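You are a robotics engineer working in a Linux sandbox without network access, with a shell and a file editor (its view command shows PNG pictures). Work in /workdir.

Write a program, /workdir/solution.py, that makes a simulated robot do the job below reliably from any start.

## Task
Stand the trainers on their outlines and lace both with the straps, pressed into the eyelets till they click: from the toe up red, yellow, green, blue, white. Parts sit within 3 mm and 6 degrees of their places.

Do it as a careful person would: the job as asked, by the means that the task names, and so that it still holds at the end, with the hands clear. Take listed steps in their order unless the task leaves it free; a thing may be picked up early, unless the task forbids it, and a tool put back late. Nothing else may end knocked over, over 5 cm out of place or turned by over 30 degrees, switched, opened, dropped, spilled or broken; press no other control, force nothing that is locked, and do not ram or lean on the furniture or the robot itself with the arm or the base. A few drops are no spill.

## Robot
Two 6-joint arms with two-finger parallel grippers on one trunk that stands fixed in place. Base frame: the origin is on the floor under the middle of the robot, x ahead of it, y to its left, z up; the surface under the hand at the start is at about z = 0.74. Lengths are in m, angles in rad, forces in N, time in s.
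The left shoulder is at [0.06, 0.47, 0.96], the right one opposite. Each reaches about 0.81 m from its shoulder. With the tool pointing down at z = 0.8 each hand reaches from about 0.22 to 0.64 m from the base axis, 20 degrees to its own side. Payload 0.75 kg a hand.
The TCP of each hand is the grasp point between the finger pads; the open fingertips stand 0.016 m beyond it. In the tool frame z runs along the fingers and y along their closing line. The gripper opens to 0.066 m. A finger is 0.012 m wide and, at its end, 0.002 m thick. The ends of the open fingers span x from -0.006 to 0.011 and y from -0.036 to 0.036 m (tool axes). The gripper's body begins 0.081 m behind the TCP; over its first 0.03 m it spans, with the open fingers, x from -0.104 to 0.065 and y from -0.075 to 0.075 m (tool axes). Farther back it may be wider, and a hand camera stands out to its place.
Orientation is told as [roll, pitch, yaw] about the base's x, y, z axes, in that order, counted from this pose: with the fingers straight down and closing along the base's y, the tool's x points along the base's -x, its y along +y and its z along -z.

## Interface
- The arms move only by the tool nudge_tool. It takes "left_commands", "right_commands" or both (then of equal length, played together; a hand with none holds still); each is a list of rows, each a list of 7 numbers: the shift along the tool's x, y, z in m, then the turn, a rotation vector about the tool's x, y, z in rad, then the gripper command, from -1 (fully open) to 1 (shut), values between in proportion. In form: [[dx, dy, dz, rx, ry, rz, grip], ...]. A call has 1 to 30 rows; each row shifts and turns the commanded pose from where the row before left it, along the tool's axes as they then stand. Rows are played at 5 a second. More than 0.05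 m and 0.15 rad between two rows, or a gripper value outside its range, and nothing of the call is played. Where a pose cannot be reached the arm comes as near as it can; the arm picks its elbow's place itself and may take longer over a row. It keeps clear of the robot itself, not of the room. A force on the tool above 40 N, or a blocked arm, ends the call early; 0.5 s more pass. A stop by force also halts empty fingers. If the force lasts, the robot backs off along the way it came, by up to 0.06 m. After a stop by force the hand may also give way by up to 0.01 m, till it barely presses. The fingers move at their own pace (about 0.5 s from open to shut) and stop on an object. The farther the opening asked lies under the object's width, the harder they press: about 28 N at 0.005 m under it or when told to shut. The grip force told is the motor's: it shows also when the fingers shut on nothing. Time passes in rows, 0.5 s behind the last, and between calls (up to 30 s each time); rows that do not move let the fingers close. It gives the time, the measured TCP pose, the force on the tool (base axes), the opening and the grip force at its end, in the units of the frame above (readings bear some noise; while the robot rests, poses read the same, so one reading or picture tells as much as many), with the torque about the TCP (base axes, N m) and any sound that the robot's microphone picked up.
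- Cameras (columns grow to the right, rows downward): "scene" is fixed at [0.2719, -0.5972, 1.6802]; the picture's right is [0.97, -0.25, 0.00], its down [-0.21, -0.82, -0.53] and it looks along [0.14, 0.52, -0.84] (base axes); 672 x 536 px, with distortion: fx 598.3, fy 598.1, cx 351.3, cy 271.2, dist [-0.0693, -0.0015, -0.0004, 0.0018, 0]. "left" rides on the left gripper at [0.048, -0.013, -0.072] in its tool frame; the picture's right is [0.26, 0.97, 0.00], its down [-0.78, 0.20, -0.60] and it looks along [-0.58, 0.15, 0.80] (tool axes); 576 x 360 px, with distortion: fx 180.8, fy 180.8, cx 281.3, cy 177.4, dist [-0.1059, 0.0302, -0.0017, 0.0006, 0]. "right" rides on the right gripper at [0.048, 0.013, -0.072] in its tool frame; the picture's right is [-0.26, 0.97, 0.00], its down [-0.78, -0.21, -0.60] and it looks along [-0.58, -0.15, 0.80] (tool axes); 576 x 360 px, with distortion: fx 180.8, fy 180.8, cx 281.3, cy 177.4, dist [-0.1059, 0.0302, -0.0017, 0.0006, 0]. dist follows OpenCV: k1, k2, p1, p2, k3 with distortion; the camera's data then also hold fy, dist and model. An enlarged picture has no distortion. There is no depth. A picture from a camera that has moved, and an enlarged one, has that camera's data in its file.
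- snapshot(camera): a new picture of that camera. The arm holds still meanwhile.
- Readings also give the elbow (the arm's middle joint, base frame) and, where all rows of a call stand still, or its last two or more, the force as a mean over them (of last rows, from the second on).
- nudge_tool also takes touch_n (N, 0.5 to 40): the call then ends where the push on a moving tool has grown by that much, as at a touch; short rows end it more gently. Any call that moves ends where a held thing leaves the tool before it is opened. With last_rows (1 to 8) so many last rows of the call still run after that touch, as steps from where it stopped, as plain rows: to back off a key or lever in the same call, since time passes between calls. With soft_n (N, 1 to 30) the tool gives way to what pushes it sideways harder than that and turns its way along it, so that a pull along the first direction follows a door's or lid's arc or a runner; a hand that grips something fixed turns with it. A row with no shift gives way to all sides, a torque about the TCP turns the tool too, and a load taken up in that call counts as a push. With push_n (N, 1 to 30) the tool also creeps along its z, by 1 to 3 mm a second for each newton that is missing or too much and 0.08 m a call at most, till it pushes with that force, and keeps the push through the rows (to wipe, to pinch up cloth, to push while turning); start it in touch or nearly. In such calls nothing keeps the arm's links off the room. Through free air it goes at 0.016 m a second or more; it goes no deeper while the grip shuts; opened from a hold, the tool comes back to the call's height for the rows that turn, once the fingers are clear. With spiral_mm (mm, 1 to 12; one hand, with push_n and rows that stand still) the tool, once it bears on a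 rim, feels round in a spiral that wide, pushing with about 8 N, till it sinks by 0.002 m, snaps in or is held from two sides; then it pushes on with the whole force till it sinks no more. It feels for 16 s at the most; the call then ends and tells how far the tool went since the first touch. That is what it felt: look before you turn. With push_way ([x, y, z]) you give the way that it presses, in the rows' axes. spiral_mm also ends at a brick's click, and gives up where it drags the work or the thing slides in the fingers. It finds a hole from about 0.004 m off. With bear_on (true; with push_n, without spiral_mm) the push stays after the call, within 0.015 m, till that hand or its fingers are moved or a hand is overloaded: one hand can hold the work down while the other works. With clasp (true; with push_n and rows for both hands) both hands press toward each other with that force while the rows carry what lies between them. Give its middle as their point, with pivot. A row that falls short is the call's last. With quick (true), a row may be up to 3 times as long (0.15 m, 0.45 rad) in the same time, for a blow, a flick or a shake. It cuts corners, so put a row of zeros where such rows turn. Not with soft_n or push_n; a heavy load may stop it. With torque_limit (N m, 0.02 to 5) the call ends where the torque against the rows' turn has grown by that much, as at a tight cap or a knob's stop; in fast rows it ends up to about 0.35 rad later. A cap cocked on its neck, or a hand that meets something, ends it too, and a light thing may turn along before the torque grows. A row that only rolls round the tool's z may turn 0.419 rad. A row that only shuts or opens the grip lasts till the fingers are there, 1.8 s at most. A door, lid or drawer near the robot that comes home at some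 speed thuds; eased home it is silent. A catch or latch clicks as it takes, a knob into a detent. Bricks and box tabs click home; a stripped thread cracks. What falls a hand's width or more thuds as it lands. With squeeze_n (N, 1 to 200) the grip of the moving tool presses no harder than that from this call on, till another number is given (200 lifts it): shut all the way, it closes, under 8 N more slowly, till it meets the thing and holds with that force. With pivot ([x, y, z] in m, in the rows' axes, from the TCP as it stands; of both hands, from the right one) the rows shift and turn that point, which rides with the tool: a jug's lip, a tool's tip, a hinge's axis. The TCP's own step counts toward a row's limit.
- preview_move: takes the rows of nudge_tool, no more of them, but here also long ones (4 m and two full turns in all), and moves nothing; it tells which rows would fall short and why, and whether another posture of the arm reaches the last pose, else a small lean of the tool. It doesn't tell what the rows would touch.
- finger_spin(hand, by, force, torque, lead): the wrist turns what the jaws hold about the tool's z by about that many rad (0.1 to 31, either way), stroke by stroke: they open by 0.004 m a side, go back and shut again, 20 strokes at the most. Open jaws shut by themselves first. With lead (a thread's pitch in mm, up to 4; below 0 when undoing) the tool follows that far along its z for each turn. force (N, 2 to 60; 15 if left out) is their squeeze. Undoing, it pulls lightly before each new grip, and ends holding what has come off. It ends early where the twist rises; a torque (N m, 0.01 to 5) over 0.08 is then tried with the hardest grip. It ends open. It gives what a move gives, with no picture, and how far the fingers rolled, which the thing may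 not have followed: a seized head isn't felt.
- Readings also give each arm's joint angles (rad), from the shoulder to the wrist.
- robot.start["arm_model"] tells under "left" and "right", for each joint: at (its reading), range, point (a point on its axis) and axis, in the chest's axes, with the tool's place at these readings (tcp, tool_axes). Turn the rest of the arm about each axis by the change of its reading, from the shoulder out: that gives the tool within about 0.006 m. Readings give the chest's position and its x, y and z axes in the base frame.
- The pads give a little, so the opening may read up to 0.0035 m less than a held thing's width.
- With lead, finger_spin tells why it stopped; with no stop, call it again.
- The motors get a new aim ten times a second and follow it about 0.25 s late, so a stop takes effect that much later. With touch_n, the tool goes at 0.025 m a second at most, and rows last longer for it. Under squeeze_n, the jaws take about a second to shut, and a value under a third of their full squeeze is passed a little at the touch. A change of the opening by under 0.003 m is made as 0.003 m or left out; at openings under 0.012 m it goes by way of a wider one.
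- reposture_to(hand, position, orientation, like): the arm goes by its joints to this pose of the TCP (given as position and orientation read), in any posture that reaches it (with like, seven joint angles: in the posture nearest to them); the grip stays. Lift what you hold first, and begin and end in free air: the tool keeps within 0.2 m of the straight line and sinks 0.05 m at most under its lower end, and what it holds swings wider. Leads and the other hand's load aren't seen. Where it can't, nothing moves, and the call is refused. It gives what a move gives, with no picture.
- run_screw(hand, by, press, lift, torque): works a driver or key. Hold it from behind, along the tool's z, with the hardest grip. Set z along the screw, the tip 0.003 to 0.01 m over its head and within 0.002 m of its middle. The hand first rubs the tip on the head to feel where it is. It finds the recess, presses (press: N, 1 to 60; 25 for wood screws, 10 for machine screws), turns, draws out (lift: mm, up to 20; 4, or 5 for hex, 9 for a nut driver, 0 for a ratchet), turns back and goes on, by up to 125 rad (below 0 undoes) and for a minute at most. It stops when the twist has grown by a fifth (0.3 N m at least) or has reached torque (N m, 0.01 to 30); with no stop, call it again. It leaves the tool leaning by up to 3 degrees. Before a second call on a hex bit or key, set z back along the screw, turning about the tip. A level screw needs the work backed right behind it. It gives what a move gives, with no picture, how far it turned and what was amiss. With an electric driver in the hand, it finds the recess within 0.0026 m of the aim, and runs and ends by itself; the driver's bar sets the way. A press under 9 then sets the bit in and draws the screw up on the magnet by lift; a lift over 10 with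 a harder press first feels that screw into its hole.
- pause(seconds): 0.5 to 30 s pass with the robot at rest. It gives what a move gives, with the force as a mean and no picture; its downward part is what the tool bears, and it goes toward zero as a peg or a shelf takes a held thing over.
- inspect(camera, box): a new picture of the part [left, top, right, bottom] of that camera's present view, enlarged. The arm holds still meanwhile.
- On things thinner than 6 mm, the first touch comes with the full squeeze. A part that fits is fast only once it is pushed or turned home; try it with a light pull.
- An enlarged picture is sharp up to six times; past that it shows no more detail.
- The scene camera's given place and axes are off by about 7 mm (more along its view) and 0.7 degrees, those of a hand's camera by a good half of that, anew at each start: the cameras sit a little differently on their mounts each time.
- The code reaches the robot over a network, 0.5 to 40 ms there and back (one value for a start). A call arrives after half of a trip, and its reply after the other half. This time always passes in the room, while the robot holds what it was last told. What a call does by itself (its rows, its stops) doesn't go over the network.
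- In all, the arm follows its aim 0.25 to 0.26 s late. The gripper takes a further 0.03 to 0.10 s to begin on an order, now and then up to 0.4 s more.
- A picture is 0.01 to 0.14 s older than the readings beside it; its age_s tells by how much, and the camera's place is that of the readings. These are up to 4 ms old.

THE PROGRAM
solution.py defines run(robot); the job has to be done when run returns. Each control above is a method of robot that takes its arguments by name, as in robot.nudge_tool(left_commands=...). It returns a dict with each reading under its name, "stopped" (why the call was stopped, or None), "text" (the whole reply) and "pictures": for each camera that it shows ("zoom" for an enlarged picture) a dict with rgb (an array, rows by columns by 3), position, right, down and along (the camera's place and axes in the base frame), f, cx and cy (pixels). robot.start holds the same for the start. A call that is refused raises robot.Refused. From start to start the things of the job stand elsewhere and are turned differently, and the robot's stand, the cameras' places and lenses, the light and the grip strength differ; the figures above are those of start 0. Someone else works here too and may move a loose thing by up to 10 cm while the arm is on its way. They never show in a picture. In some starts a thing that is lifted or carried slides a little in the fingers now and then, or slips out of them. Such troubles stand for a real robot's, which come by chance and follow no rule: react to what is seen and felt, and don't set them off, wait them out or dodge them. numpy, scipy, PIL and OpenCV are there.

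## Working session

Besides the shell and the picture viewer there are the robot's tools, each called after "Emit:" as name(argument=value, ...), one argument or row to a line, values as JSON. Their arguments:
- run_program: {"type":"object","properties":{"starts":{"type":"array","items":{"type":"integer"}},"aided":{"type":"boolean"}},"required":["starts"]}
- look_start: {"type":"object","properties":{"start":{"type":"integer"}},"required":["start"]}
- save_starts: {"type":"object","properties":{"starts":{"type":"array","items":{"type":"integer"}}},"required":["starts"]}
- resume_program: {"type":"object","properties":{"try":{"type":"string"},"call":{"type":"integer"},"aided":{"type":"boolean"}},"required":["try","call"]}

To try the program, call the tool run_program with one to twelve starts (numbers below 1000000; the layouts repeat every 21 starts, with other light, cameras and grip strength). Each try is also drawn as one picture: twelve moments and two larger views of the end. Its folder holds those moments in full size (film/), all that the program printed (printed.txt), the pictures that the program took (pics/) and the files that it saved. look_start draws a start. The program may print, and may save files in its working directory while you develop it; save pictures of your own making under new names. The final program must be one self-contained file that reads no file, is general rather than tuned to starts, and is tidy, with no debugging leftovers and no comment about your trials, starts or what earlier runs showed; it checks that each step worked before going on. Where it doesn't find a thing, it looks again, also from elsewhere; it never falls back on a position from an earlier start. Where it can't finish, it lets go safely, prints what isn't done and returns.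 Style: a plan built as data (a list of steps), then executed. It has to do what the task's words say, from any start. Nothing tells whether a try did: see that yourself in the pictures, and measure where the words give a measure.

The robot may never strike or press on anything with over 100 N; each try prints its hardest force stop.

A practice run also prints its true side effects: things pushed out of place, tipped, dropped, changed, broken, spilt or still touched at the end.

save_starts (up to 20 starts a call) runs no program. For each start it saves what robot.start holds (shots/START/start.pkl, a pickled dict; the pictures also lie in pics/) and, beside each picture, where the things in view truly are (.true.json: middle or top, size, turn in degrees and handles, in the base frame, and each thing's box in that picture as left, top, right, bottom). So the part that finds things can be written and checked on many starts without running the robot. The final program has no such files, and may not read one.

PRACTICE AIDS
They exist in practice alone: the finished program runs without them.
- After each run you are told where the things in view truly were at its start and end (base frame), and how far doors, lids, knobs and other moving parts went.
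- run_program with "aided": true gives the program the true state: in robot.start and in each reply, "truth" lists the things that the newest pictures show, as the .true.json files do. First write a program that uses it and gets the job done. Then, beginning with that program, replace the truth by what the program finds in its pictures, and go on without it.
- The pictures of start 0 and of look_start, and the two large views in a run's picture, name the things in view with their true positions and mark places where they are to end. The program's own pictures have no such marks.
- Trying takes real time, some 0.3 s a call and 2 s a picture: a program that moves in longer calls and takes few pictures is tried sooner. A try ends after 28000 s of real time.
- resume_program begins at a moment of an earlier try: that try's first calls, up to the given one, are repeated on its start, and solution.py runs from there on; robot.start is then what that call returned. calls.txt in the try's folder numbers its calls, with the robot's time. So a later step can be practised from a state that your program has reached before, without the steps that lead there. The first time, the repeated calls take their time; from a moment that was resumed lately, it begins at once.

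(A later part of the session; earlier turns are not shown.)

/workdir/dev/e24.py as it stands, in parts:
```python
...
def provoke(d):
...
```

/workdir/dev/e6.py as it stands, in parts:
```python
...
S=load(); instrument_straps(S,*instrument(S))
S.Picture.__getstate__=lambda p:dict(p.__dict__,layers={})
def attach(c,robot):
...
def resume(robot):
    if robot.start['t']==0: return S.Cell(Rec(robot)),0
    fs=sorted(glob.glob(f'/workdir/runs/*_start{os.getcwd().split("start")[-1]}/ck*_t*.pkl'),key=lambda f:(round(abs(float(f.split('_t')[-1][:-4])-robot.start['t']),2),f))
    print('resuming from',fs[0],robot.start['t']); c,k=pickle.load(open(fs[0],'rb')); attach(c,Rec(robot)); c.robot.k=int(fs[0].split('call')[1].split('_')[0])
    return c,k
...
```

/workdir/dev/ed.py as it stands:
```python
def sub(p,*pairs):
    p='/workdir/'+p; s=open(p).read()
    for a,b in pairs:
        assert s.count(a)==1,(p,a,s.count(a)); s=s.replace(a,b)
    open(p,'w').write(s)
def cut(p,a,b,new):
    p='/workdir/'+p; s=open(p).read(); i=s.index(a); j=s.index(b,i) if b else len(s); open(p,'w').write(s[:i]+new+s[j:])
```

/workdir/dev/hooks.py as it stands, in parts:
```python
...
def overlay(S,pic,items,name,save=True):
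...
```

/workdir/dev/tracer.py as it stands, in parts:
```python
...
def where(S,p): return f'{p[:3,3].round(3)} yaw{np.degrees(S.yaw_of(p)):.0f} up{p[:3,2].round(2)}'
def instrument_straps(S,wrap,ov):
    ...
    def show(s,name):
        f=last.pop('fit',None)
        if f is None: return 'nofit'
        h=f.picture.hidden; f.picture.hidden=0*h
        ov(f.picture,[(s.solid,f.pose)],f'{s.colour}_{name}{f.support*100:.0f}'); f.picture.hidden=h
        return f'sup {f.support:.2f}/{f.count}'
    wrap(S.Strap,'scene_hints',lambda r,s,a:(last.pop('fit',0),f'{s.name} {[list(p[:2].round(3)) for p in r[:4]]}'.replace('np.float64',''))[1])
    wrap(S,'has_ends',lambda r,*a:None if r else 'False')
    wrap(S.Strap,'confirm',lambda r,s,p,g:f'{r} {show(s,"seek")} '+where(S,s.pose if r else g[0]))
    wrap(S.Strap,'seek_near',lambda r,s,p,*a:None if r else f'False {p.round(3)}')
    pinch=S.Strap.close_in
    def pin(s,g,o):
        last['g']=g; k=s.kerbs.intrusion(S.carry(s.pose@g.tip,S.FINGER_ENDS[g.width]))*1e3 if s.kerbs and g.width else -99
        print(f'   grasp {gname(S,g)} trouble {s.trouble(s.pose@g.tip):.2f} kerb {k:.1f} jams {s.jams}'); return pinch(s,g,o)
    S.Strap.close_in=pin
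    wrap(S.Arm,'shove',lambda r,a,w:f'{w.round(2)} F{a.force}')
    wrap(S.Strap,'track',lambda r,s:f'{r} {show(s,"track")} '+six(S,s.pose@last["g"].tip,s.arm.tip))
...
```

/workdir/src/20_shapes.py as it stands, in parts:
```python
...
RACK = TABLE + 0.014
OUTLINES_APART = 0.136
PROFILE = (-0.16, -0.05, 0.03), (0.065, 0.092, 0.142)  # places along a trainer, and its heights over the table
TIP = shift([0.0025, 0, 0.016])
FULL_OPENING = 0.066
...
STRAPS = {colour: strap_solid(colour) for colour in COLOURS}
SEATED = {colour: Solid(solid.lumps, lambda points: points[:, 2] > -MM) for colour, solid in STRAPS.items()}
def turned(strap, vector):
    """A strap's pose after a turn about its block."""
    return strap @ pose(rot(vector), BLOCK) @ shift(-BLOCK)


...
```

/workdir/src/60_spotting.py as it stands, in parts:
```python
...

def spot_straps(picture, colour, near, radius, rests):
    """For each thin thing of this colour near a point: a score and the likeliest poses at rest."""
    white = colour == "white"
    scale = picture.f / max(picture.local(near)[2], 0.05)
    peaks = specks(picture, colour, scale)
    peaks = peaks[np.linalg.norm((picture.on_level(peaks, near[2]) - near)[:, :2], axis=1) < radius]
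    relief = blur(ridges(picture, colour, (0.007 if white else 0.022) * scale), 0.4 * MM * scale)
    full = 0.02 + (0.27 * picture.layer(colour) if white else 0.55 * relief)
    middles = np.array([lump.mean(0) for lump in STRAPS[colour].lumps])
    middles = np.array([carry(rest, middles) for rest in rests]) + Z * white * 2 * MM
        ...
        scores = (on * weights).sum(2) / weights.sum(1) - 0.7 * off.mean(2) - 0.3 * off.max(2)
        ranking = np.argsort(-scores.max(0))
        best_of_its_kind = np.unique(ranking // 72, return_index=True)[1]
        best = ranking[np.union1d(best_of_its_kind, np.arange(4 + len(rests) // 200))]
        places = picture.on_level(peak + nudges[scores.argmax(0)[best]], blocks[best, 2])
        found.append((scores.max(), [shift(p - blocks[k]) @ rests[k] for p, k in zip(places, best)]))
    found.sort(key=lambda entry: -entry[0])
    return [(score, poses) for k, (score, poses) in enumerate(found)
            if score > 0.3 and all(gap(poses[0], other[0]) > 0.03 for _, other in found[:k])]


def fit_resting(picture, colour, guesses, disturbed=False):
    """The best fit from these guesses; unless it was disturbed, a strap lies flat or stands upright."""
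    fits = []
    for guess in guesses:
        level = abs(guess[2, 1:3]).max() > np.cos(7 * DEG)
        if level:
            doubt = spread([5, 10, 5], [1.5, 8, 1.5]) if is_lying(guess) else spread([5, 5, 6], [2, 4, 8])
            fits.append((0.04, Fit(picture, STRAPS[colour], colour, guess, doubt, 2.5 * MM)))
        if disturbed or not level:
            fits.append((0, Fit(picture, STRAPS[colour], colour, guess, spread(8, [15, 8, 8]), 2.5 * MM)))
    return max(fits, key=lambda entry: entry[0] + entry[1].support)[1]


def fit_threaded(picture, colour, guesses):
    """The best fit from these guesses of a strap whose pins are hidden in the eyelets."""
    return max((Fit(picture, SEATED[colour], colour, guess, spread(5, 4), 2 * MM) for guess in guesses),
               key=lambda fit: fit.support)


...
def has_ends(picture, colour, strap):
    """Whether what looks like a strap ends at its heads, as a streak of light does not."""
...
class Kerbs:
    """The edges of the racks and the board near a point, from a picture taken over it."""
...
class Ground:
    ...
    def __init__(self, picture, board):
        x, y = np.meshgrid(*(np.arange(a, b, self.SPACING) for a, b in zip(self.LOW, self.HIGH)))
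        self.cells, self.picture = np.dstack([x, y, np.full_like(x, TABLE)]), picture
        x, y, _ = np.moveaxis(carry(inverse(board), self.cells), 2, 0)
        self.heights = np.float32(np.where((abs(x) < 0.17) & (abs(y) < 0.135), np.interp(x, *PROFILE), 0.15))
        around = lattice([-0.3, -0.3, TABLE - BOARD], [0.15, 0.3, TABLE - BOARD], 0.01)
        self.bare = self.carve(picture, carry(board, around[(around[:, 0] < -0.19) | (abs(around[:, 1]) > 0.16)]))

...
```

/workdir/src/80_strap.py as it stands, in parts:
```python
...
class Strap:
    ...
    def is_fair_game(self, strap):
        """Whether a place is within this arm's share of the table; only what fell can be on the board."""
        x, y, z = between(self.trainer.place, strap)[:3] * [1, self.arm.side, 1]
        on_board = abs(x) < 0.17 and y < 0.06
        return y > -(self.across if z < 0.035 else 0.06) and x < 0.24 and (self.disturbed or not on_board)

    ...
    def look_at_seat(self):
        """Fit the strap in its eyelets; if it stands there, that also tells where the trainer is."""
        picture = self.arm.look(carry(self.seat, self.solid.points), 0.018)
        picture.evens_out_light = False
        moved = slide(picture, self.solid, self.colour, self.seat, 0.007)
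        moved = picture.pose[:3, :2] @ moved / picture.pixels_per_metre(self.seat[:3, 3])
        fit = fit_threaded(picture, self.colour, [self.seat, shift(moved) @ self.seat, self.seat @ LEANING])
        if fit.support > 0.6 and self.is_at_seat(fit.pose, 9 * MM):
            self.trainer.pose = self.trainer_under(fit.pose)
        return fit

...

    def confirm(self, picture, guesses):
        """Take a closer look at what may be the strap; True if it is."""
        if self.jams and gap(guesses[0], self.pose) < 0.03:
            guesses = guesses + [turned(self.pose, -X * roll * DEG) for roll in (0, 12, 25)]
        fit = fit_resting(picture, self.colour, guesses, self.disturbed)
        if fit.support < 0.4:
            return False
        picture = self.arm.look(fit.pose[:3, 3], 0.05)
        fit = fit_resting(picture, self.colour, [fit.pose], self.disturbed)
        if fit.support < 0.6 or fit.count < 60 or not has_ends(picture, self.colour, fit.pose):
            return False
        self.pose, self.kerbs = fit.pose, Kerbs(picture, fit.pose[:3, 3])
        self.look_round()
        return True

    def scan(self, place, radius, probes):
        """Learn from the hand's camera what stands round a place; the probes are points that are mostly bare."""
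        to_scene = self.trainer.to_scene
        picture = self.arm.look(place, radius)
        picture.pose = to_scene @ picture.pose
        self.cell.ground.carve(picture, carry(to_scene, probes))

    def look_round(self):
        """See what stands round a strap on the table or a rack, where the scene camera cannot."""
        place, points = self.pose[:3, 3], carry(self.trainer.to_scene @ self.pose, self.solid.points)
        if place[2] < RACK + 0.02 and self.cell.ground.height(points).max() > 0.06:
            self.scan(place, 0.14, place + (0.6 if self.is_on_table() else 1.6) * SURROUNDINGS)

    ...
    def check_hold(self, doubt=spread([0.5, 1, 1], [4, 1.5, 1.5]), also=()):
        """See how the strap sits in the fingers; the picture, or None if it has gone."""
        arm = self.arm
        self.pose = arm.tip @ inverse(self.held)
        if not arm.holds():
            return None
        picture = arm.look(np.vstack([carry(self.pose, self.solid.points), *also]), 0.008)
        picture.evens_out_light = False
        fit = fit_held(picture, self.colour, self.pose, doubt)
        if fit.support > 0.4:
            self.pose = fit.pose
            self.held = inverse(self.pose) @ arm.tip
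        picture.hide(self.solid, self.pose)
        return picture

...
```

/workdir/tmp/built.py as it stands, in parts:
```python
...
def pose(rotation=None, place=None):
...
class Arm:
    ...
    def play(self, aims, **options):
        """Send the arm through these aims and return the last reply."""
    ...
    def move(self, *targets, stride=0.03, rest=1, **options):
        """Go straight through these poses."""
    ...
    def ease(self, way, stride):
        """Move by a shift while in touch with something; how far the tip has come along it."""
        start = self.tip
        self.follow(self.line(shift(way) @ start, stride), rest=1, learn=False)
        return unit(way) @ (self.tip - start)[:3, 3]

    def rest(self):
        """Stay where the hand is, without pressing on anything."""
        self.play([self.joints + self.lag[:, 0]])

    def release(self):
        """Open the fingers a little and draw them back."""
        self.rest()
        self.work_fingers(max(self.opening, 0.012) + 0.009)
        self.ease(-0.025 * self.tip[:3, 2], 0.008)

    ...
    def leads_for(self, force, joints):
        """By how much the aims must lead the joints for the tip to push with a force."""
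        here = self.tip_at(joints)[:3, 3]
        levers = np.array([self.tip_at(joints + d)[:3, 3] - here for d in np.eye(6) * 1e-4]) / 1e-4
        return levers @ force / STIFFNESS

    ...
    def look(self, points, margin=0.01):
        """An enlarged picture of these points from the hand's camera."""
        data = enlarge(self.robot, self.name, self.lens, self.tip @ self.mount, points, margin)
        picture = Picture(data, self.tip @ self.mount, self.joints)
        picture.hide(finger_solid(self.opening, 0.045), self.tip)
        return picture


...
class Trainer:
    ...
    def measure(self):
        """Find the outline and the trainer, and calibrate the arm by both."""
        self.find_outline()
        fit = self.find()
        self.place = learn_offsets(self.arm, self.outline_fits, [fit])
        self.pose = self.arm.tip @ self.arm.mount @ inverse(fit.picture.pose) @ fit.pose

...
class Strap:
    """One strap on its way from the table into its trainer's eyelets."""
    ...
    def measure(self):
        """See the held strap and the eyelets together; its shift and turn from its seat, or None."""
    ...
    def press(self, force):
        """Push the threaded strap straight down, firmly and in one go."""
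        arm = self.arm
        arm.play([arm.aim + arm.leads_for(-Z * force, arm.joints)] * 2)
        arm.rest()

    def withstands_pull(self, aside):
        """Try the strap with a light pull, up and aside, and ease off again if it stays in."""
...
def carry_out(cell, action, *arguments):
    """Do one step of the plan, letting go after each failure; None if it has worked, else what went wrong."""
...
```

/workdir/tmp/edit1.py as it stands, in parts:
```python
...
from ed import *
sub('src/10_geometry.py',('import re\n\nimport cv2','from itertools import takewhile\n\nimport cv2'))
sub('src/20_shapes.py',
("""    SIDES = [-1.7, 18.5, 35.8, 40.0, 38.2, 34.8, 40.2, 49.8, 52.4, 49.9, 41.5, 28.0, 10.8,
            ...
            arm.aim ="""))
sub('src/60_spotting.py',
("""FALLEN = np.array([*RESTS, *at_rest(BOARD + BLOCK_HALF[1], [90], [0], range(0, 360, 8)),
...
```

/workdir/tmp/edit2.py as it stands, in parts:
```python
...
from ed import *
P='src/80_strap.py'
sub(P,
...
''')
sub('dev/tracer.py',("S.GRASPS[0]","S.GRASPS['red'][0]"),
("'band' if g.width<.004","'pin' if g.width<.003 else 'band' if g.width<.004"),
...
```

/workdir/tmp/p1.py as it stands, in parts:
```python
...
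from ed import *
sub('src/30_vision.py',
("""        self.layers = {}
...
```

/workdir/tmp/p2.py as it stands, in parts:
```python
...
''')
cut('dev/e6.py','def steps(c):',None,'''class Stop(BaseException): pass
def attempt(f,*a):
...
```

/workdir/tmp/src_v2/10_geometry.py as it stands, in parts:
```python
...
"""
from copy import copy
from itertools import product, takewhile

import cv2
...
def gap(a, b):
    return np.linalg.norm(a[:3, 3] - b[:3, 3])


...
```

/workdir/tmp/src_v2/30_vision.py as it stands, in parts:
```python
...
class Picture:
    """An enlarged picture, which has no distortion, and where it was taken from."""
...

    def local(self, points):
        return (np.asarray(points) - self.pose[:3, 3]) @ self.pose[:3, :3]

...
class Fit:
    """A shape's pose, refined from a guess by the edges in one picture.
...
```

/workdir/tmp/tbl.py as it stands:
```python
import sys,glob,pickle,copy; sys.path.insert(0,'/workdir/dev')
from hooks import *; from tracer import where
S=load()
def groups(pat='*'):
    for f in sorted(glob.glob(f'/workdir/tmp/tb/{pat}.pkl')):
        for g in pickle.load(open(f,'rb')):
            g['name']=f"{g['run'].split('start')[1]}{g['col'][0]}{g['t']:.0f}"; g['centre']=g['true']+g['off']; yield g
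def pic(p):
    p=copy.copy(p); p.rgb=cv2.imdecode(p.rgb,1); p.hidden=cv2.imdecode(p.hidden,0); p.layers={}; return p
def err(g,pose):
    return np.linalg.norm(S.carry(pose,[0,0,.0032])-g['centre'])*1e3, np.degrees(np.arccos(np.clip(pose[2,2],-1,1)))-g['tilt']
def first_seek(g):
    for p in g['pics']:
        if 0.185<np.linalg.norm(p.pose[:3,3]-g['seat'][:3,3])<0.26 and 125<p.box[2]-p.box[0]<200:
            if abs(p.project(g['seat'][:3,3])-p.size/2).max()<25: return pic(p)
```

```bash
cd /workdir; grep -av '^$' runs/085_start24/printed.txt | sed 's/  */ /g; s/\[ /[/g; s/ \]/]/g' | sed -n '/^18[3-9]s lift/,$p' | grep -a "measure\|pop\|snap\|press\|withstands\|ease\|thread" | cut -c1-175 | head -90
```

```text
188s measure [-3. 11.6 26.1] [-1.7 -0.1 0.8] shoe [0.8 1.8 -1.7] [0.6 -0.5 0.2] hold True w14.8 sup 0.96/218 [0. -0.1 -0.8] [-1.9 -1.5 1.2]
190s measure [-0.1 3.6 17.2] [0.3 0.1 0.4] shoe [0.6 1.7 -2.] [0.5 -0.4 0.2] hold True w14.8 sup 0.95/232 [-0. 0.1 -0.7] [-1.5 -1.6 1.7]
191s measure [1.1 -0.3 12.6] [-0. 0.2 0.3] shoe [0.8 1.7 -2.1] [0.5 -0.5 0.3] hold True w14.8 sup 0.92/231 [-0. 0.2 -0.7] [-1.7 -1.7 1.9]
193s measure [1.6 -1.3 5.7] [-0.6 -0.5 0.2] shoe [1.6 2.2 -2.1] [0.7 -0.6 0.4] hold True w14.8 sup 0.87/247 [0. 0.2 -0.7] [-1.7 -1.7 2.]
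195s press None [1.6 -1.1 5.4] [-0.6 -0.5 0.1] F[-0.3 0. -1.6]
196s ease 8 -> 6.9
196s measure [0.7 -1. 12.1] [-0.4 -0.4 0.5] shoe [1.1 2.1 -2.] [0.6 -0.5 0.1] hold True w14.8 sup 0.93/232 [-0. 0.3 -0.7] [-1.5 -1.7 2.]
196s withstands_pull False w14.8
197s ease 8 -> 7.9
198s measure [-0.4 3.2 17.8] [0. -0.6 -0.2] shoe [1.1 2.1 -1.9] [0.6 -0.5 -0.1] hold True w14.8 sup 0.96/223 [-0. 0.2 -0.8] [-1.4 -1.7 2.]
200s measure [-1.8 0.2 10.6] [0.2 0.4 0.6] shoe [1.3 1.6 -1.9] [0.6 -0.6 -0.2] hold True w14.8 sup 0.92/239 [-0.1 0.3 -0.7] [-1.1 -1.8 2.4]
201s measure [-1.3 -0.2 9.6] [0.3 0.1 -0.3] shoe [1.1 1.8 -2.2] [0.4 -0.6 -0.2] hold True w14.8 sup 0.90/243 [-0.1 0.3 -0.7] [-1.1 -1.9 2.5]
202s measure [0.2 -0.1 10.6] [-0.1 -0. -0.4] shoe [1.1 1.8 -2.1] [0.6 -0.5 -0.1] hold True w14.8 sup 0.91/237 [-0.1 0.4 -0.7] [-1.1 -1.8 2.5]
203s measure [1.1 -0.9 5.5] [-0.4 -0.5 0.2] shoe [2. 2.1 -2.1] [0.5 -0.7 -0.6] hold True w14.8 sup 0.85/246 [0. 0.4 -0.7] [-1.1 -1.8 2.4]
205s press None [1.1 -0.6 5.1] [-0.4 -0.5 0.2] F[-1.9 -2.8 -2.5]
206s ease 8 -> 6.9
206s measure [1.3 -0.7 11.8] [-0.3 -0.2 0.3] shoe [1.4 2.5 -2.1] [0.6 -0.6 -0.5] hold True w14.8 sup 0.89/227 [0.1 0.4 -0.7] [-1. -1.9 2.3]
206s withstands_pull False w14.8
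208s ease 8 -> 7.6
209s measure [0.8 3.5 18.2] [-0.2 -0.2 -0.2] shoe [1.2 2.5 -2.] [0.6 -0.5 -0.5] hold True w14.8 sup 0.97/227 [0. 0.4 -0.7] [-0.9 -1.9 2.3]
210s measure [-0.1 1. 13.2] [0. -0.2 0.5] shoe [0.9 2.3 -2.5] [0.6 -0.4 -0.5] hold True w14.8 sup 0.94/241 [0. 0.5 -0.7] [-0.9 -2. 2.7]
212s measure [0.4 -0.9 1.4] [-0.7 0.2 -0.7] shoe [1.5 2.5 -2.] [0.5 -0.6 -0.4] hold True w14.8 sup 0.82/226 [0.1 0.3 -0.7] [-1.5 -1.6 2.1]
213s note right snap F [0.9 0.2 33.]
214s press None [-0.3 -0.5 -1.] [-0.2 -0.3 -1.2] F[-5.1 -5.5 -0.9]
215s ease 8 -> 2.1
215s measure [-0.1 -0.9 0.1] [-1.5 -0.2 -0.9] shoe [-0.1 1.3 -0.2] [-0.2 -0.5 -0.2] hold True w14.8 sup 0.76/199 [0.1 -0.2 0.1] [-3.4 -1.4 2.2]
216s ease -3 -> 2.0
216s measure [-0.3 -0.8 0.] [-2.1 -0.5 0.1] shoe [0.3 1.1 -2.1] [0.1 -0.6 -1.6] hold True w14.8 sup 0.78/196 [0.2 -0.2 0.1] [-4. -1.4 2.1]
216s withstands_pull True w14.8
218s note right pop F [0.3 -1. -1.2]
220s thread True [1.6 18.2 15.8] [-2.5 -0.8 0.1] F[11.4 13.9 -7.4]
239s ease 30 -> 30.9
247s measure [0.7 12. 25.4] [0.3 0.2 -0.4] shoe [0.4 2.3 -1.9] [0.6 -0.5 -0.6] hold True w14.8 sup 0.93/198 [-0.3 0.3 -0.5] [6.6 0.4 2.]
248s measure [-0. 4.7 15.9] [1.1 0.2 0.9] shoe [0.3 1.8 -2.1] [0.5 -0.6 -0.7] hold True w14.8 sup 0.94/231 [-0.4 0.5 -0.4] [7.2 0.2 2.9]
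250s measure [-0.7 0.2 11.1] [1.5 -0.3 -0.] shoe [0.4 2. -2.1] [0.6 -0.5 -0.7] hold True w14.8 sup 0.91/229 [-0.4 0.6 -0.4] [8.4 0.2 2.9]
252s measure [0.1 -0.7 1.1] [-1.4 0.4 -0.8] shoe [0.3 1.9 -2.1] [0.6 -0.4 -0.5] hold True w14.8 sup 0.77/217 [-0.3 0.5 -0.4] [7.4 0.4 2.2]
253s note right snap F [3.6 4.1 27.3]
254s press None [0.3 1.2 -3.3] [-0.8 -0.2 -0.9] F[3.2 4.9 -2.5]
255s ease 8 -> 1.8
255s measure [-0.1 -0.5 0.1] [-2. -0.3 0.2] shoe [-1.6 0.8 -0.5] [0.7 -0.2 -0.4] hold True w14.8 sup 0.73/177 [-0.2 -1.3 2.5] [5.7 -0.5 3.4]
256s ease -3 -> 1.7
256s measure [-0.1 -0.8 0.] [-2.6 -0.2 -0.4] shoe [-1.6 1.4 -2.] [0.8 -0.5 -0.6] hold True w14.8 sup 0.70/176 [-0.2 -1.6 2.5] [5. -0.2 2.6]
256s withstands_pull True w14.8
258s note right pop F [4. 5.3 -1.9]
259s thread True [2.4 19.5 14.7] [-3. -0.9 -0.6] F[10.5 13.6 -9.8]
280s ease 30 -> 28.3
287s measure [-1.1 13.2 25.8] [0.4 -0.4 0.5] shoe [0.5 2.7 -1.9] [0.5 -0.6 -0.2] hold True w14.8 sup 0.99/225 [-0.1 2.1 -0.2] [-3. -0.9 1.8]
289s measure [0.1 3.6 18.1] [0.1 0.2 0.1] shoe [0.3 2.9 -2.2] [0.5 -0.5 -0.] hold True w14.8 sup 0.97/226 [-0.1 2.2 -0.2] [-2.6 -1. 2.1]
290s measure [-0.1 -0. 12.2] [-0.4 -0.2 0.4] shoe [-0. 2.7 -2.1] [0.5 -0.4 -0.] hold True w14.8 sup 0.91/229 [-0.2 2.4 -0.1] [-2.8 -1.2 2.6]
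292s measure [0.2 -1. 1.5] [-0.3 0.2 -0.6] shoe [0.8 3.1 -2.2] [0.6 -0.8 0.2] hold True w14.8 sup 0.83/218 [-0.1 2.3 -0.1] [-3.2 -1. 2.2]
293s note right snap F [-1. -0.5 29.5]
294s press None [-0.2 -0.6 -0.4] [0.1 -0.1 -0.8] F[-1.6 -0.7 -1.2]
295s ease 8 -> 1.7
295s measure [-0.1 -0.9 0.1] [-1.5 -0.3 -0.8] shoe [-0.6 1.3 -0.7] [0.4 -0.7 0.1] hold True w14.8 sup 0.78/202 [0. 1.8 0.2] [-5.4 -1.4 2.4]
296s ease -3 -> 1.4
296s measure [-0.1 -0.9 0.] [-1.9 -0.3 -0.8] shoe [-0.1 1.2 -2.] [0.6 -0.8 -0.6] hold True w14.8 sup 0.77/193 [0. 1.7 0.1] [-5.9 -1.4 2.3]
296s withstands_pull True w14.8
298s note right pop F [-0.8 -1.5 -1.8]
300s thread True [0.6 18.3 15.5] [-1.7 -0.2 -1.3] F[12. 14.2 -8.]
319s ease 30 -> 31.2
327s measure [-1.3 11.7 27.4] [0.7 -0.4 0.6] shoe [-0.4 1.6 -1.9] [0.6 -0.5 -0.7] hold True w14.8 sup 0.97/199 [-0.3 -0.2 0.1] [6.3 -0.3 1.6]
329s measure [-1. 4.3 15.3] [0.5 -0.1 0.6] shoe [-0.5 1.4 -2.] [0.5 -0.5 -0.8] hold True w14.8 sup 0.94/228 [-0.3 -0. 0.2] [6.6 -0.4 2.2]
330s measure [0.2 0.5 11.3] [0.9 0. -0.1] shoe [-0.7 1.2 -2.1] [0.5 -0.4 -0.7] hold True w14.8 sup 0.92/231 [-0.3 0.1 0.3] [7.4 -0.4 2.3]
332s measure [0.2 -0.9 1.1] [-1.1 0.4 -0.9] shoe [-1.1 1.5 -2.2] [0.6 -0.5 -0.8] hold True w14.8 sup 0.74/208 [-0.2 -0.1 0.2] [6.5 -0.2 1.5]
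333s note right snap F [3.3 5.5 26.2]
334s press None [-0.2 2.1 -5.9] [0.1 0.1 -0.6] F[-2.4 -3.2 -1.6]
335s ease 8 -> 1.0
335s measure [-0.1 -1.2 0.1] [-2.1 0. -1.1] shoe [-1.6 1. -1.5] [1.1 -0.9 -0.8] hold True w14.8 sup 0.65/125 [0.1 -4.2 5.3] [3.4 -1.2 1.]
337s ease -2 -> 0.5
337s measure [-0.1 -1.5 0.2] [-1.8 0. -0.9] shoe [-1.5 0.8 -2.] [0.9 -0.8 -0.8] hold True w14.8 sup 0.67/145 [0.1 -4.2 5.3] [3.8 -1.1 1.2]
337s withstands_pull True w14.8
339s note right pop F [0. 0.2 -0.2]
340s thread True [2.5 18.9 14.3] [-1.9 -0.3 -1.4] F[10.7 13.2 -8.]
361s ease 30 -> 30.0
368s measure [-0.7 12.6 25.8] [0.3 -0.6 0.4] shoe [-0.7 1.3 -1.8] [0.6 -0.5 -0.7] hold True w14.8 sup 0.91/202 [-0.2 1.7 -0.7] [6.2 -0.4 1.2]
370s measure [-0.3 4. 17.2] [0.6 -0.1 0.7] shoe [-0.4 1. -2.] [0.5 -0.6 -0.8] hold True w14.8 sup 0.93/226 [-0.2 1.8 -0.6] [6.6 -0.5 1.8]
371s measure [-0.5 0.5 11.1] [1. 0.1 0.1] shoe [-1. 1.4 -2.] [0.6 -0.5 -0.6] hold True w14.8 sup 0.93/241 [-0.2 2. -0.6] [7.6 -0.5 1.9]
373s measure [0.3 -1.1 1.2] [-0.8 0.6 -1.] shoe [-1.3 1.1 -2.2] [0.6 -0.7 -0.5] hold True w14.8 sup 0.77/223 [-0.1 1.8 -0.6] [6.8 -0.3 1.1]
374s note right snap F [5.1 7.3 28.2]
375s press None [-0.1 -0.9 -0.7] [-0.6 0.1 -1.] F[-1.6 -1.7 0.4]
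376s ease 8 -> 1.5
376s measure [0. -1.1 -0.] [-2.1 0. -1.9] shoe [-1.2 1.3 -0.7] [1.5 -1.1 -0.4] hold True w14.8 sup 0.70/197 [0.2 1.2 -0.2] [4.2 -1.4 0.4]
377s ease -2 -> 0.1
377s measure [-0. -1.2 -0.] [-2.2 0. -1.8] shoe [-1.2 1.1 -0.8] [1.4 -1.1 -0.5] hold True w14.8 sup 0.73/208 [0.2 1.2 -0.2] [4.3 -1.3 0.4]
377s withstands_pull True w14.8
380s note right pop F [0.4 -0.8 -2.3]
381s thread True [0.6 21.2 12.3] [-1.8 0.3 -1.9] F[10.5 12.3 -9.7]
401s ease 30 -> 33.0
409s measure [-2.8 13.6 25.6] [0.1 -0.7 0.6] shoe [-0.5 2. -1.9] [0.6 -0.5 -0.7] hold True w14.8 sup 0.94/200 [-0.2 -0.3 0.2] [6.2 0.1 1.5]
411s measure [-0. 4. 16.7] [1.1 0.1 1.3] shoe [-0.6 1.5 -1.9] [0.5 -0.5 -0.9] hold True w14.8 sup 0.95/218 [-0.3 -0.1 0.3] [6.9 -0.1 2.3]
```

```bash
cd /workdir; ls runs/085_start24/ck*; cat > dev/e25.py <<'E'
"""is a clicked strap welded? remedies"""
from e6 import *
MM,DEG,X,Y,Z=S.MM,S.DEG,S.X,S.Y,S.Z
count=[0]
def roll(s,deg):
    print('ROLL',deg); s.arm.move(s.pose@S.pose(S.rot(X*deg*DEG))@s.held,stride=0.003,learn=False); s.measure()
def secure(s):
    count[0]+=1
    if not s.withstands_pull(np.zeros(3)): s.arm.ease(Z*0.008,0.004); return False
    print('VARIANT',count[0]); VARIANTS[min(count[0],len(VARIANTS))-1](s)
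    s.arm.release(); return True
def v_roll(s):
    roll(s,-7); roll(s,7); 
def v_press(s):
    s.press(26); s.withstands_pull(np.zeros(3))
def v_long(s):
    a=s.arm; a.play([a.aim+a.leads_for(-Z*20,a.joints)]*10); s.measure(); a.rest(); s.withstands_pull(np.zeros(3))
def v_none(s): pass
VARIANTS=[v_roll,v_press,v_long,v_none]
S.Strap.secure=secure
@guarded
def run(robot):
    c,k=resume(robot); LIMIT[0]=robot.start['t']+200
    try: print('RESULT',S.carry_out(c,'lace','left','red'))
    except Stop: print('RESULT too long')
E
cat > solution.py <<'E'
import sys; sys.path.insert(0,'/workdir/dev'); import e25
def run(robot): e25.run(robot)
E
cat > tmp/ml.sh <<'E'
#!/bin/bash
grep -av '^$' /workdir/runs/$1/printed.txt | sed 's/  */ /g; s/\[ /[/g; s/ \]/]/g; s/hold True w[0-9.]* sup [0-9./]*/h/' | grep -a "measure\|pop\|snap\|press\|withstands\|thread\|^[A-Z]" | awk '/snap/{print prev; on=1} on||/^[A-Z]/{print} /thread/{on=0} {prev=$0}' | cut -c1-150
E
chmod +x tmp/ml.sh
```

```text
runs/085_start24/ck07_call121_t94.90.pkl
```

Emit:
resume_program(
  try="085_start24",
  call=121,
  aided=true,
)

```text
start 24: the program ran to its end; ended at 130 s after 38 calls; force stops 0; side effects: none; picture: runs/086_start24/film.png
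truly, at the start (base frame, m): washed left trainer middle [0.524, -0.239, 0.801], turned 90.0 degrees; washed right trainer middle [0.557, 0.175, 0.801], turned 89.0 degrees; red lace strap middle [0.525, -0.363, 0.757], turned -90.0 degrees; yellow lace strap middle [0.605, -0.363, 0.757], turned -90.0 degrees; green lace strap middle [0.445, -0.363, 0.757], turned -90.0 degrees; blue lace strap middle [0.755, -0.291, 0.744], turned -87.0 degrees; white lace strap middle [0.355, -0.347, 0.744], turned 105.0 degrees; red lace strap middle [0.669, 0.289, 0.744], turned 88.0 degrees; yellow lace strap middle [0.394, 0.285, 0.744], turned 110.0 degrees; green lace strap middle [0.605, 0.303, 0.757], turned -90.0 degrees; blue lace strap middle [0.323, 0.226, 0.744], turned -124.0 degrees; white lace strap middle [0.632, 0.399, 0.744], turned 156.0 degrees; tongue of the washed left trainer middle [0.526, -0.241, 0.828], turned to -0.0 degrees (shut 0.0, open 50.0); tongue of the washed right trainer middle [0.559, 0.176, 0.828], turned to -0.0 degrees (shut 0.0, open 50.0); blue foam bottle middle [0.53, 0.415, 0.793], turned -90.0 degrees; pleated air filter middle [0.435, -0.53, 0.75], turned -90.0 degrees
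truly, at the end (base frame, m): washed left trainer middle [0.562, -0.1, 0.813], turned 91.0 degrees; washed right trainer middle [0.559, 0.037, 0.813], turned 90.0 degrees; red lace strap middle [0.528, -0.101, 0.836], turned -90.0 degrees; yellow lace strap middle [0.605, -0.363, 0.757], turned -90.0 degrees; green lace strap middle [0.445, -0.363, 0.757], turned -90.0 degrees; blue lace strap middle [0.755, -0.291, 0.744], turned -87.0 degrees; white lace strap middle [0.355, -0.347, 0.744], turned 105.0 degrees; red lace strap middle [0.669, 0.289, 0.744], turned 88.0 degrees; yellow lace strap middle [0.394, 0.285, 0.744], turned 110.0 degrees; green lace strap middle [0.605, 0.303, 0.757], turned -90.0 degrees; blue lace strap middle [0.323, 0.226, 0.744], turned -124.0 degrees; white lace strap middle [0.632, 0.399, 0.744], turned 156.0 degrees; tongue of the washed left trainer middle [0.564, -0.102, 0.84], turned to -0.0 degrees (shut 0.0, open 50.0); tongue of the washed right trainer middle [0.561, 0.038, 0.84], turned to -0.0 degrees (shut 0.0, open 50.0); leaflet middle [0.82, 0.017, 0.882], turned -89.0 degrees; cartridge cap middle [0.6, -0.457, 0.753], turned -90.0 degrees
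truly, parts that move: tongue of the washed left trainer turns from 0 (shut) to 50 (open) degrees: -0 at the start, -0 to -0 on the way, -0 at the end; tongue of the washed right trainer turns from 0 (shut) to 50 (open) degrees: -0 at the start, -0 to -0 on the way, -0 at the end
```

```bash
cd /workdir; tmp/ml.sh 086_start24
```

```text
120s measure [0.2 -1.4 1.2] [-0.4 0.3 -0.5] shoe [1.1 1.9 -2.3] [0.7 -0.7 0.5] h [-0.2 2.4 -0.8] [-2.2 -0.4 0.9]
121s note right snap F [10.9 10.9 26.2]
122s press None [-0.4 -0.7 -0.4] [-0.1 0.3 -0.7] F[-6.7 -9. -2.7]
123s measure [-0.1 -1. -0.1] [-0.8 0. -0.8] shoe [1.2 -0.5 -1.7] [0.5 -1.1 0.8] h [0. 2.1 -0.5] [-3.5 -1.2 1.2]
124s measure [-0.1 -1. -0.1] [-0.8 0. -0.6] shoe [1.9 -0.3 -2.1] [0.6 -1.4 0.5] h [0. 2.1 -0.5] [-3.6 -1.2 1.3]
124s withstands_pull True w14.8
VARIANT 1
ROLL -7
125s measure [-0.1 -1. -0.1] [-1.9 -0. -0.7] shoe [2.7 -0.5 -1.8] [0.7 -1.3 0.6] h [0. 3.5 -0.7] [2.4 -1.1 1.3]
ROLL 7
126s measure [-0.2 -0.8 0.] [-0.1 -0.2 -0.3] shoe [4.1 -0.9 -1.9] [0.6 -1.5 1.] h [0.1 2.4 -0.6] [-2.7 -1.7 1.7]
130s thread True [-1.2 14.9 16.7] [-0.1 0.2 -0.2] F[12. 13.3 -6.9]
RESULT None
```

```bash
cd /workdir; python3 - <<'E'
import sys; sys.path.insert(0,'dev')
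from ed import *
sub('dev/e25.py',('from e6 import *','from e24 import *'),("""    try: print('RESULT',S.carry_out(c,'lace','left','red'))
""","""    provoke((-1,9,11))
    try: S.carry_out(c,'lace','left','red')
    except Dropped: pass
    try: print('RESULT',S.carry_out(c,'lace','left','red'))
"""),('+200','+240'))
E
```

```text
(no output)
```

Emit:
resume_program(
  try="085_start24",
  call=121,
  aided=true,
)

```text
start 24: the program ran to its end; ended at 220 s after 123 calls; force stops 0; side effects: none; picture: runs/087_start24/film.png
truly, at the start (base frame, m): washed left trainer middle [0.524, -0.239, 0.801], turned 90.0 degrees; washed right trainer middle [0.557, 0.175, 0.801], turned 89.0 degrees; red lace strap middle [0.525, -0.363, 0.757], turned -90.0 degrees; yellow lace strap middle [0.605, -0.363, 0.757], turned -90.0 degrees; green lace strap middle [0.445, -0.363, 0.757], turned -90.0 degrees; blue lace strap middle [0.755, -0.291, 0.744], turned -87.0 degrees; white lace strap middle [0.355, -0.347, 0.744], turned 105.0 degrees; red lace strap middle [0.669, 0.289, 0.744], turned 88.0 degrees; yellow lace strap middle [0.394, 0.285, 0.744], turned 110.0 degrees; green lace strap middle [0.605, 0.303, 0.757], turned -90.0 degrees; blue lace strap middle [0.323, 0.226, 0.744], turned -124.0 degrees; white lace strap middle [0.632, 0.399, 0.744], turned 156.0 degrees; tongue of the washed left trainer middle [0.526, -0.241, 0.828], turned to -0.0 degrees (shut 0.0, open 50.0); tongue of the washed right trainer middle [0.559, 0.176, 0.828], turned to -0.0 degrees (shut 0.0, open 50.0); blue foam bottle middle [0.53, 0.415, 0.793], turned -90.0 degrees; pleated air filter middle [0.435, -0.53, 0.75], turned -90.0 degrees
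truly, at the end (base frame, m): washed left trainer middle [0.562, -0.095, 0.813], turned 90.0 degrees; washed right trainer middle [0.559, 0.037, 0.813], turned 90.0 degrees; red lace strap middle [0.528, -0.097, 0.836], turned -91.0 degrees; yellow lace strap middle [0.605, -0.363, 0.757], turned -90.0 degrees; green lace strap middle [0.445, -0.363, 0.757], turned -90.0 degrees; blue lace strap middle [0.755, -0.291, 0.744], turned -87.0 degrees; white lace strap middle [0.355, -0.347, 0.744], turned 105.0 degrees; red lace strap middle [0.669, 0.289, 0.744], turned 88.0 degrees; yellow lace strap middle [0.394, 0.285, 0.744], turned 110.0 degrees; green lace strap middle [0.605, 0.303, 0.757], turned -90.0 degrees; blue lace strap middle [0.323, 0.226, 0.744], turned -124.0 degrees; white lace strap middle [0.632, 0.399, 0.744], turned 156.0 degrees; tongue of the washed left trainer middle [0.564, -0.097, 0.84], turned to -0.0 degrees (shut 0.0, open 50.0); tongue of the washed right trainer middle [0.561, 0.038, 0.84], turned to -0.0 degrees (shut 0.0, open 50.0); leaflet middle [0.82, 0.017, 0.882], turned -89.0 degrees; cartridge cap middle [0.6, -0.457, 0.753], turned -90.0 degrees
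truly, parts that move: tongue of the washed left trainer turns from 0 (shut) to 50 (open) degrees: -0 at the start, -0 to -0 on the way, -0 at the end; tongue of the washed right trainer turns from 0 (shut) to 50 (open) degrees: -0 at the start, -0 to -0 on the way, -0 at the end
```

```bash
cd /workdir; tmp/ml.sh 087_start24
```

```text
ATTEMPT FAILED the right arm cannot reach there
210s measure [0.1 -1.3 1.4] [-0.4 0.5 -0.7] shoe [0.9 2.8 -2.3] [0.7 -0.6 0.2] h [0.1 -0. -1.3] [-2.3 -1.1 0.9]
211s note right snap F [9.2 10.6 26.2]
212s press None [0.1 -0.2 -2.] [-0.2 0.2 -0.5] F[-0.2 2.9 -3.4]
214s measure [-0.1 -0.9 -0.] [-1.1 -0.2 -0.4] shoe [0.4 2.9 1.1] [0.1 -0.4 0.2] h [-0. -0.8 0.6] [-3.4 -0.9 1.]
215s measure [-0.1 -0.8 -0.1] [-1.7 -0.2 -0.] shoe [1.6 2.9 -1.7] [0.1 -0.9 0.1] h [-0.1 -1. 0.6] [-4.6 -1. 1.2]
215s withstands_pull True w14.8
VARIANT 1
ROLL -7
216s measure [-0.1 -1.2 -0.2] [-2.7 0. -0.7] shoe [2.7 3.2 -2.] [0.6 -0.7 0.] h [0. -0.3 0.1] [1.3 -0.7 0.8]
ROLL 7
217s measure [-0.1 -1. -0.1] [-1.4 -0.1 -0.4] shoe [3.2 3.3 -1.7] [0.4 -0.8 0.1] h [0. -1.4 0.5] [-4.6 -1.1 1.3]
220s thread True [3.2 16.7 20.6] [-1.5 -0.7 -0.6] F[11.3 13.8 -8.]
RESULT None
```

```bash
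cd /workdir; sed -n 1,32p src/10_geometry.py; grep -n "evens_out_light" src/*.py dev/tracer.py; python3 - <<'E'
import sys; sys.path.insert(0,'dev')
from ed import *
sub('src/30_vision.py',
('''    def local(self, points):
''','''    @cached_property
    def plain(self):
        """The picture with its light not evened out, which against black would make things look too thick."""
        plain = copy(self)
        plain.layers, plain.evens_out_light = {}, False
        return plain

    def local(self, points):
'''))
sub('src/10_geometry.py',('from copy import copy\n','from copy import copy\nfrom functools import cached_property\n'))
sub('src/60_spotting.py',
('''def spot_straps(picture, colour, near, radius, rests):
''','''def spot_straps(picture, colour, near, radius, rests, apart=0.03):
'''),
('gap(poses[0], other[0]) > 0.03','gap(poses[0], other[0]) > apart'),
('''        level = abs(guess[2, 1:3]).max() > np.cos(7 * DEG)
''','''        level = abs(guess[2, 1:3]).max() > np.cos(7 * DEG)
        view = picture.plain if guess[2, 3] > RACK + 0.04 else picture
'''),
('fits.append((0.04, Fit(picture,','fits.append((0.04, Fit(view,'),
('fits.append((0, Fit(picture,','fits.append((0, Fit(view,'),
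('Fit(picture, SEATED[colour]','Fit(picture.plain, SEATED[colour]'),
('''        self.heights = np.float32(np.where((abs(x) < 0.17) & (abs(y) < 0.135), np.interp(x, *PROFILE), 0.15))
''','''        trainers = np.minimum(np.interp(x, *SIDE_VIEW), np.interp(abs(abs(y) - OUTLINES_APART / 2), *END_VIEW))
        self.heights = np.float32(np.where((abs(x) < 0.17) & (abs(y) < 0.135), trainers, 0.15))
'''))
sub('src/20_shapes.py',('''PROFILE = (-0.16, -0.05, 0.03), (0.065, 0.092, 0.142)  # places along a trainer, and its heights over the table
''','''SIDE_VIEW = (-0.16, -0.05, 0.03), (0.065, 0.092, 0.142)  # places along a trainer, and its heights over the table
END_VIEW = (0.04, 0.049, 0.058), (0.142, 0.07, 0.042)  # the same across it
'''))
sub('src/80_strap.py',
('''self.solid.points), 0.018)
        picture.evens_out_light = False
''','''self.solid.points), 0.018).plain
'''),
('''*also]), 0.008)
        picture.evens_out_light = False
''','''*also]), 0.008).plain
'''))
cut('src/80_strap.py','    def confirm(self','    def scan(','''    def sightings(self, picture, place, radius, rests):
        """Fits of what may be the strap near a place, the likeliest first."""
        def fit(guesses):
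            if self.jams and gap(guesses[0], self.pose) < 0.03:
                guesses = guesses + [turned(self.pose, -X * roll * DEG) for roll in (0, 12, 25)]
            return fit_resting(picture, self.colour, guesses, self.disturbed)

        if self.disturbed:
            spots = spot_straps(picture, self.colour, place, radius, rests, 0)[:8]
            return sorted((fit(guesses) for _, guesses in spots), key=lambda fit: -fit.support)[:4]
        return (fit(guesses) for _, guesses in spot_straps(picture, self.colour, place, radius, rests)[:4])

    def confirm(self, strap):
        """Take a closer look at what may be the strap; True if it is."""
        picture = self.arm.look(strap[:3, 3], 0.05)
        fit = fit_resting(picture, self.colour, [strap], self.disturbed)
        if fit.support < 0.6 or fit.count < 60 or not has_ends(picture, self.colour, fit.pose):
            return False
        self.pose, self.kerbs = fit.pose, Kerbs(picture, fit.pose[:3, 3])
        self.look_round()
        return True

''')
sub('src/80_strap.py',('''            picture = self.arm.look(place, radius)
            for _, guesses in spot_straps(picture, self.colour, place, radius + 0.04, rests)[:4]:
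                if self.is_fair_game(guesses[0]) and self.confirm(picture, guesses):
''','''            for fit in self.sightings(self.arm.look(place, radius), place, radius + 0.04, rests):
                if fit.support > 0.4 and self.is_fair_game(fit.pose) and self.confirm(fit.pose):
'''))
sub('dev/tracer.py',('''lambda r,s,p,g:f'{r} {show(s,"seek")} '+where(S,s.pose if r else g[0]))''','''lambda r,s,g:f'{r} {show(s,"seek")} '+where(S,s.pose if r else g))'''))
sub('dev/e6.py',("S.Picture.__getstate__=lambda p:dict(p.__dict__,layers={})","S.Picture.__getstate__=lambda p:{k:v for k,v in dict(p.__dict__,layers={}).items() if k!='plain'}"))
E
cd tmp; cat > tb3.py <<'E'
from tbl import *
import types
ims=[]
for g in groups():
    if len(sys.argv)>1 and g['name'] not in sys.argv[1:]: continue
    p=first_seek(g)
    if p is None: p=pic(g['pics'][0])
    col=g['col']; near=g['seat'][:3,3]; out=f"{g['name']:9s} tilt {g['tilt']:3d} z {g['true'][2]:.3f}"
    s=types.SimpleNamespace(jams=0,colour=col,disturbed=True); t=time.time()
    F=S.Strap.sightings(s,p,near,0.09,S.TUMBLED)
    for f in F[:2]: out+=f' | {f.support:.2f}/{f.count} {np.round(err(g,f.pose))}'
    e=err(g,F[0].pose); bad=e[0]>7 or abs(e[1])>9 or F[0].support<0.8
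    if bad or len(sys.argv)>1: print(out,f'{time.time()-t:.1f}s',flush=True); ims.append(cv2.resize(overlay(S,p,[(S.STRAPS[col],F[0].pose)],'',False),(512,320)))
ims+=[0*ims[0]]*(-len(ims)%3)
cv2.imwrite('/workdir/tmp/m.png',np.vstack([np.hstack(ims[i:i+3]) for i in range(0,len(ims),3)]))
E
time python3 tb3.py
```

```text
"""Stand two trainers on their outlines and lace them with press-in straps.

Every part is found by fitting its outline to enlarged pictures, so that it is
known relative to the fingers that are about to touch it.  Lengths are in
metres unless a name or a factor MM says otherwise.
"""
from copy import copy
from itertools import product, takewhile

import cv2
import numpy as np
from scipy.interpolate import CubicSpline
from scipy.optimize import least_squares
from scipy.spatial.transform import Rotation

MM = 0.001
DEG = np.pi / 180
X, Y, Z = np.eye(3)
TABLE = 0.74
WORKSPACE = np.array([[0.18, -0.5, TABLE], [0.82, 0.58, TABLE + 0.03]])
CLEAR = TABLE + 0.175


class Failed(Exception):
    """A step did not work."""


def attempt(action, *arguments):
    """Call an action; None if it has worked, else what went wrong."""
    try:
        action(*arguments)
    except Exception as error:
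src/30_vision.py:29:        self.evens_out_light = True
src/30_vision.py:66:            total = light if self.evens_out_light else 200
src/80_strap.py:48:        picture.evens_out_light = False
src/80_strap.py:277:        picture.evens_out_light = False
1020r186  tilt 141 z 0.764 | 0.59/73 [  7. -54.] | 0.44/36 [ 14. -77.] 1.6s
1020y506  tilt 134 z 0.842 | 0.46/35 [ 74. -25.] | 0.38/54 [55. 23.] 2.9s
23r166    tilt  79 z 0.826 | 0.89/109 [13. 27.] | 0.36/22 [ 76. -13.] 1.0s
23y507    tilt  88 z 0.839 | 0.47/84 [  6. -27.] | 0.38/28 [ 60. -54.] 2.7s
25r246    tilt  29 z 0.826 | 0.79/106 [8. 8.] 0.6s
25r538    tilt  22 z 0.825 | 0.77/101 [5. 8.] 0.6s
28r342    tilt 101 z 0.825 | 0.73/91 [12.  0.] | 0.48/16 [ 59. -28.] 1.5s
28y708    tilt  33 z 0.842 | 0.68/140 [ 8. -2.] | 0.51/42 [55. -8.] 2.2s
30y921    tilt  90 z 0.839 | 0.60/104 [ 2. -1.] | 0.53/32 [103.  45.] 3.1s
real	1m21.444s
user	1m21.290s
sys	0m0.929s
```

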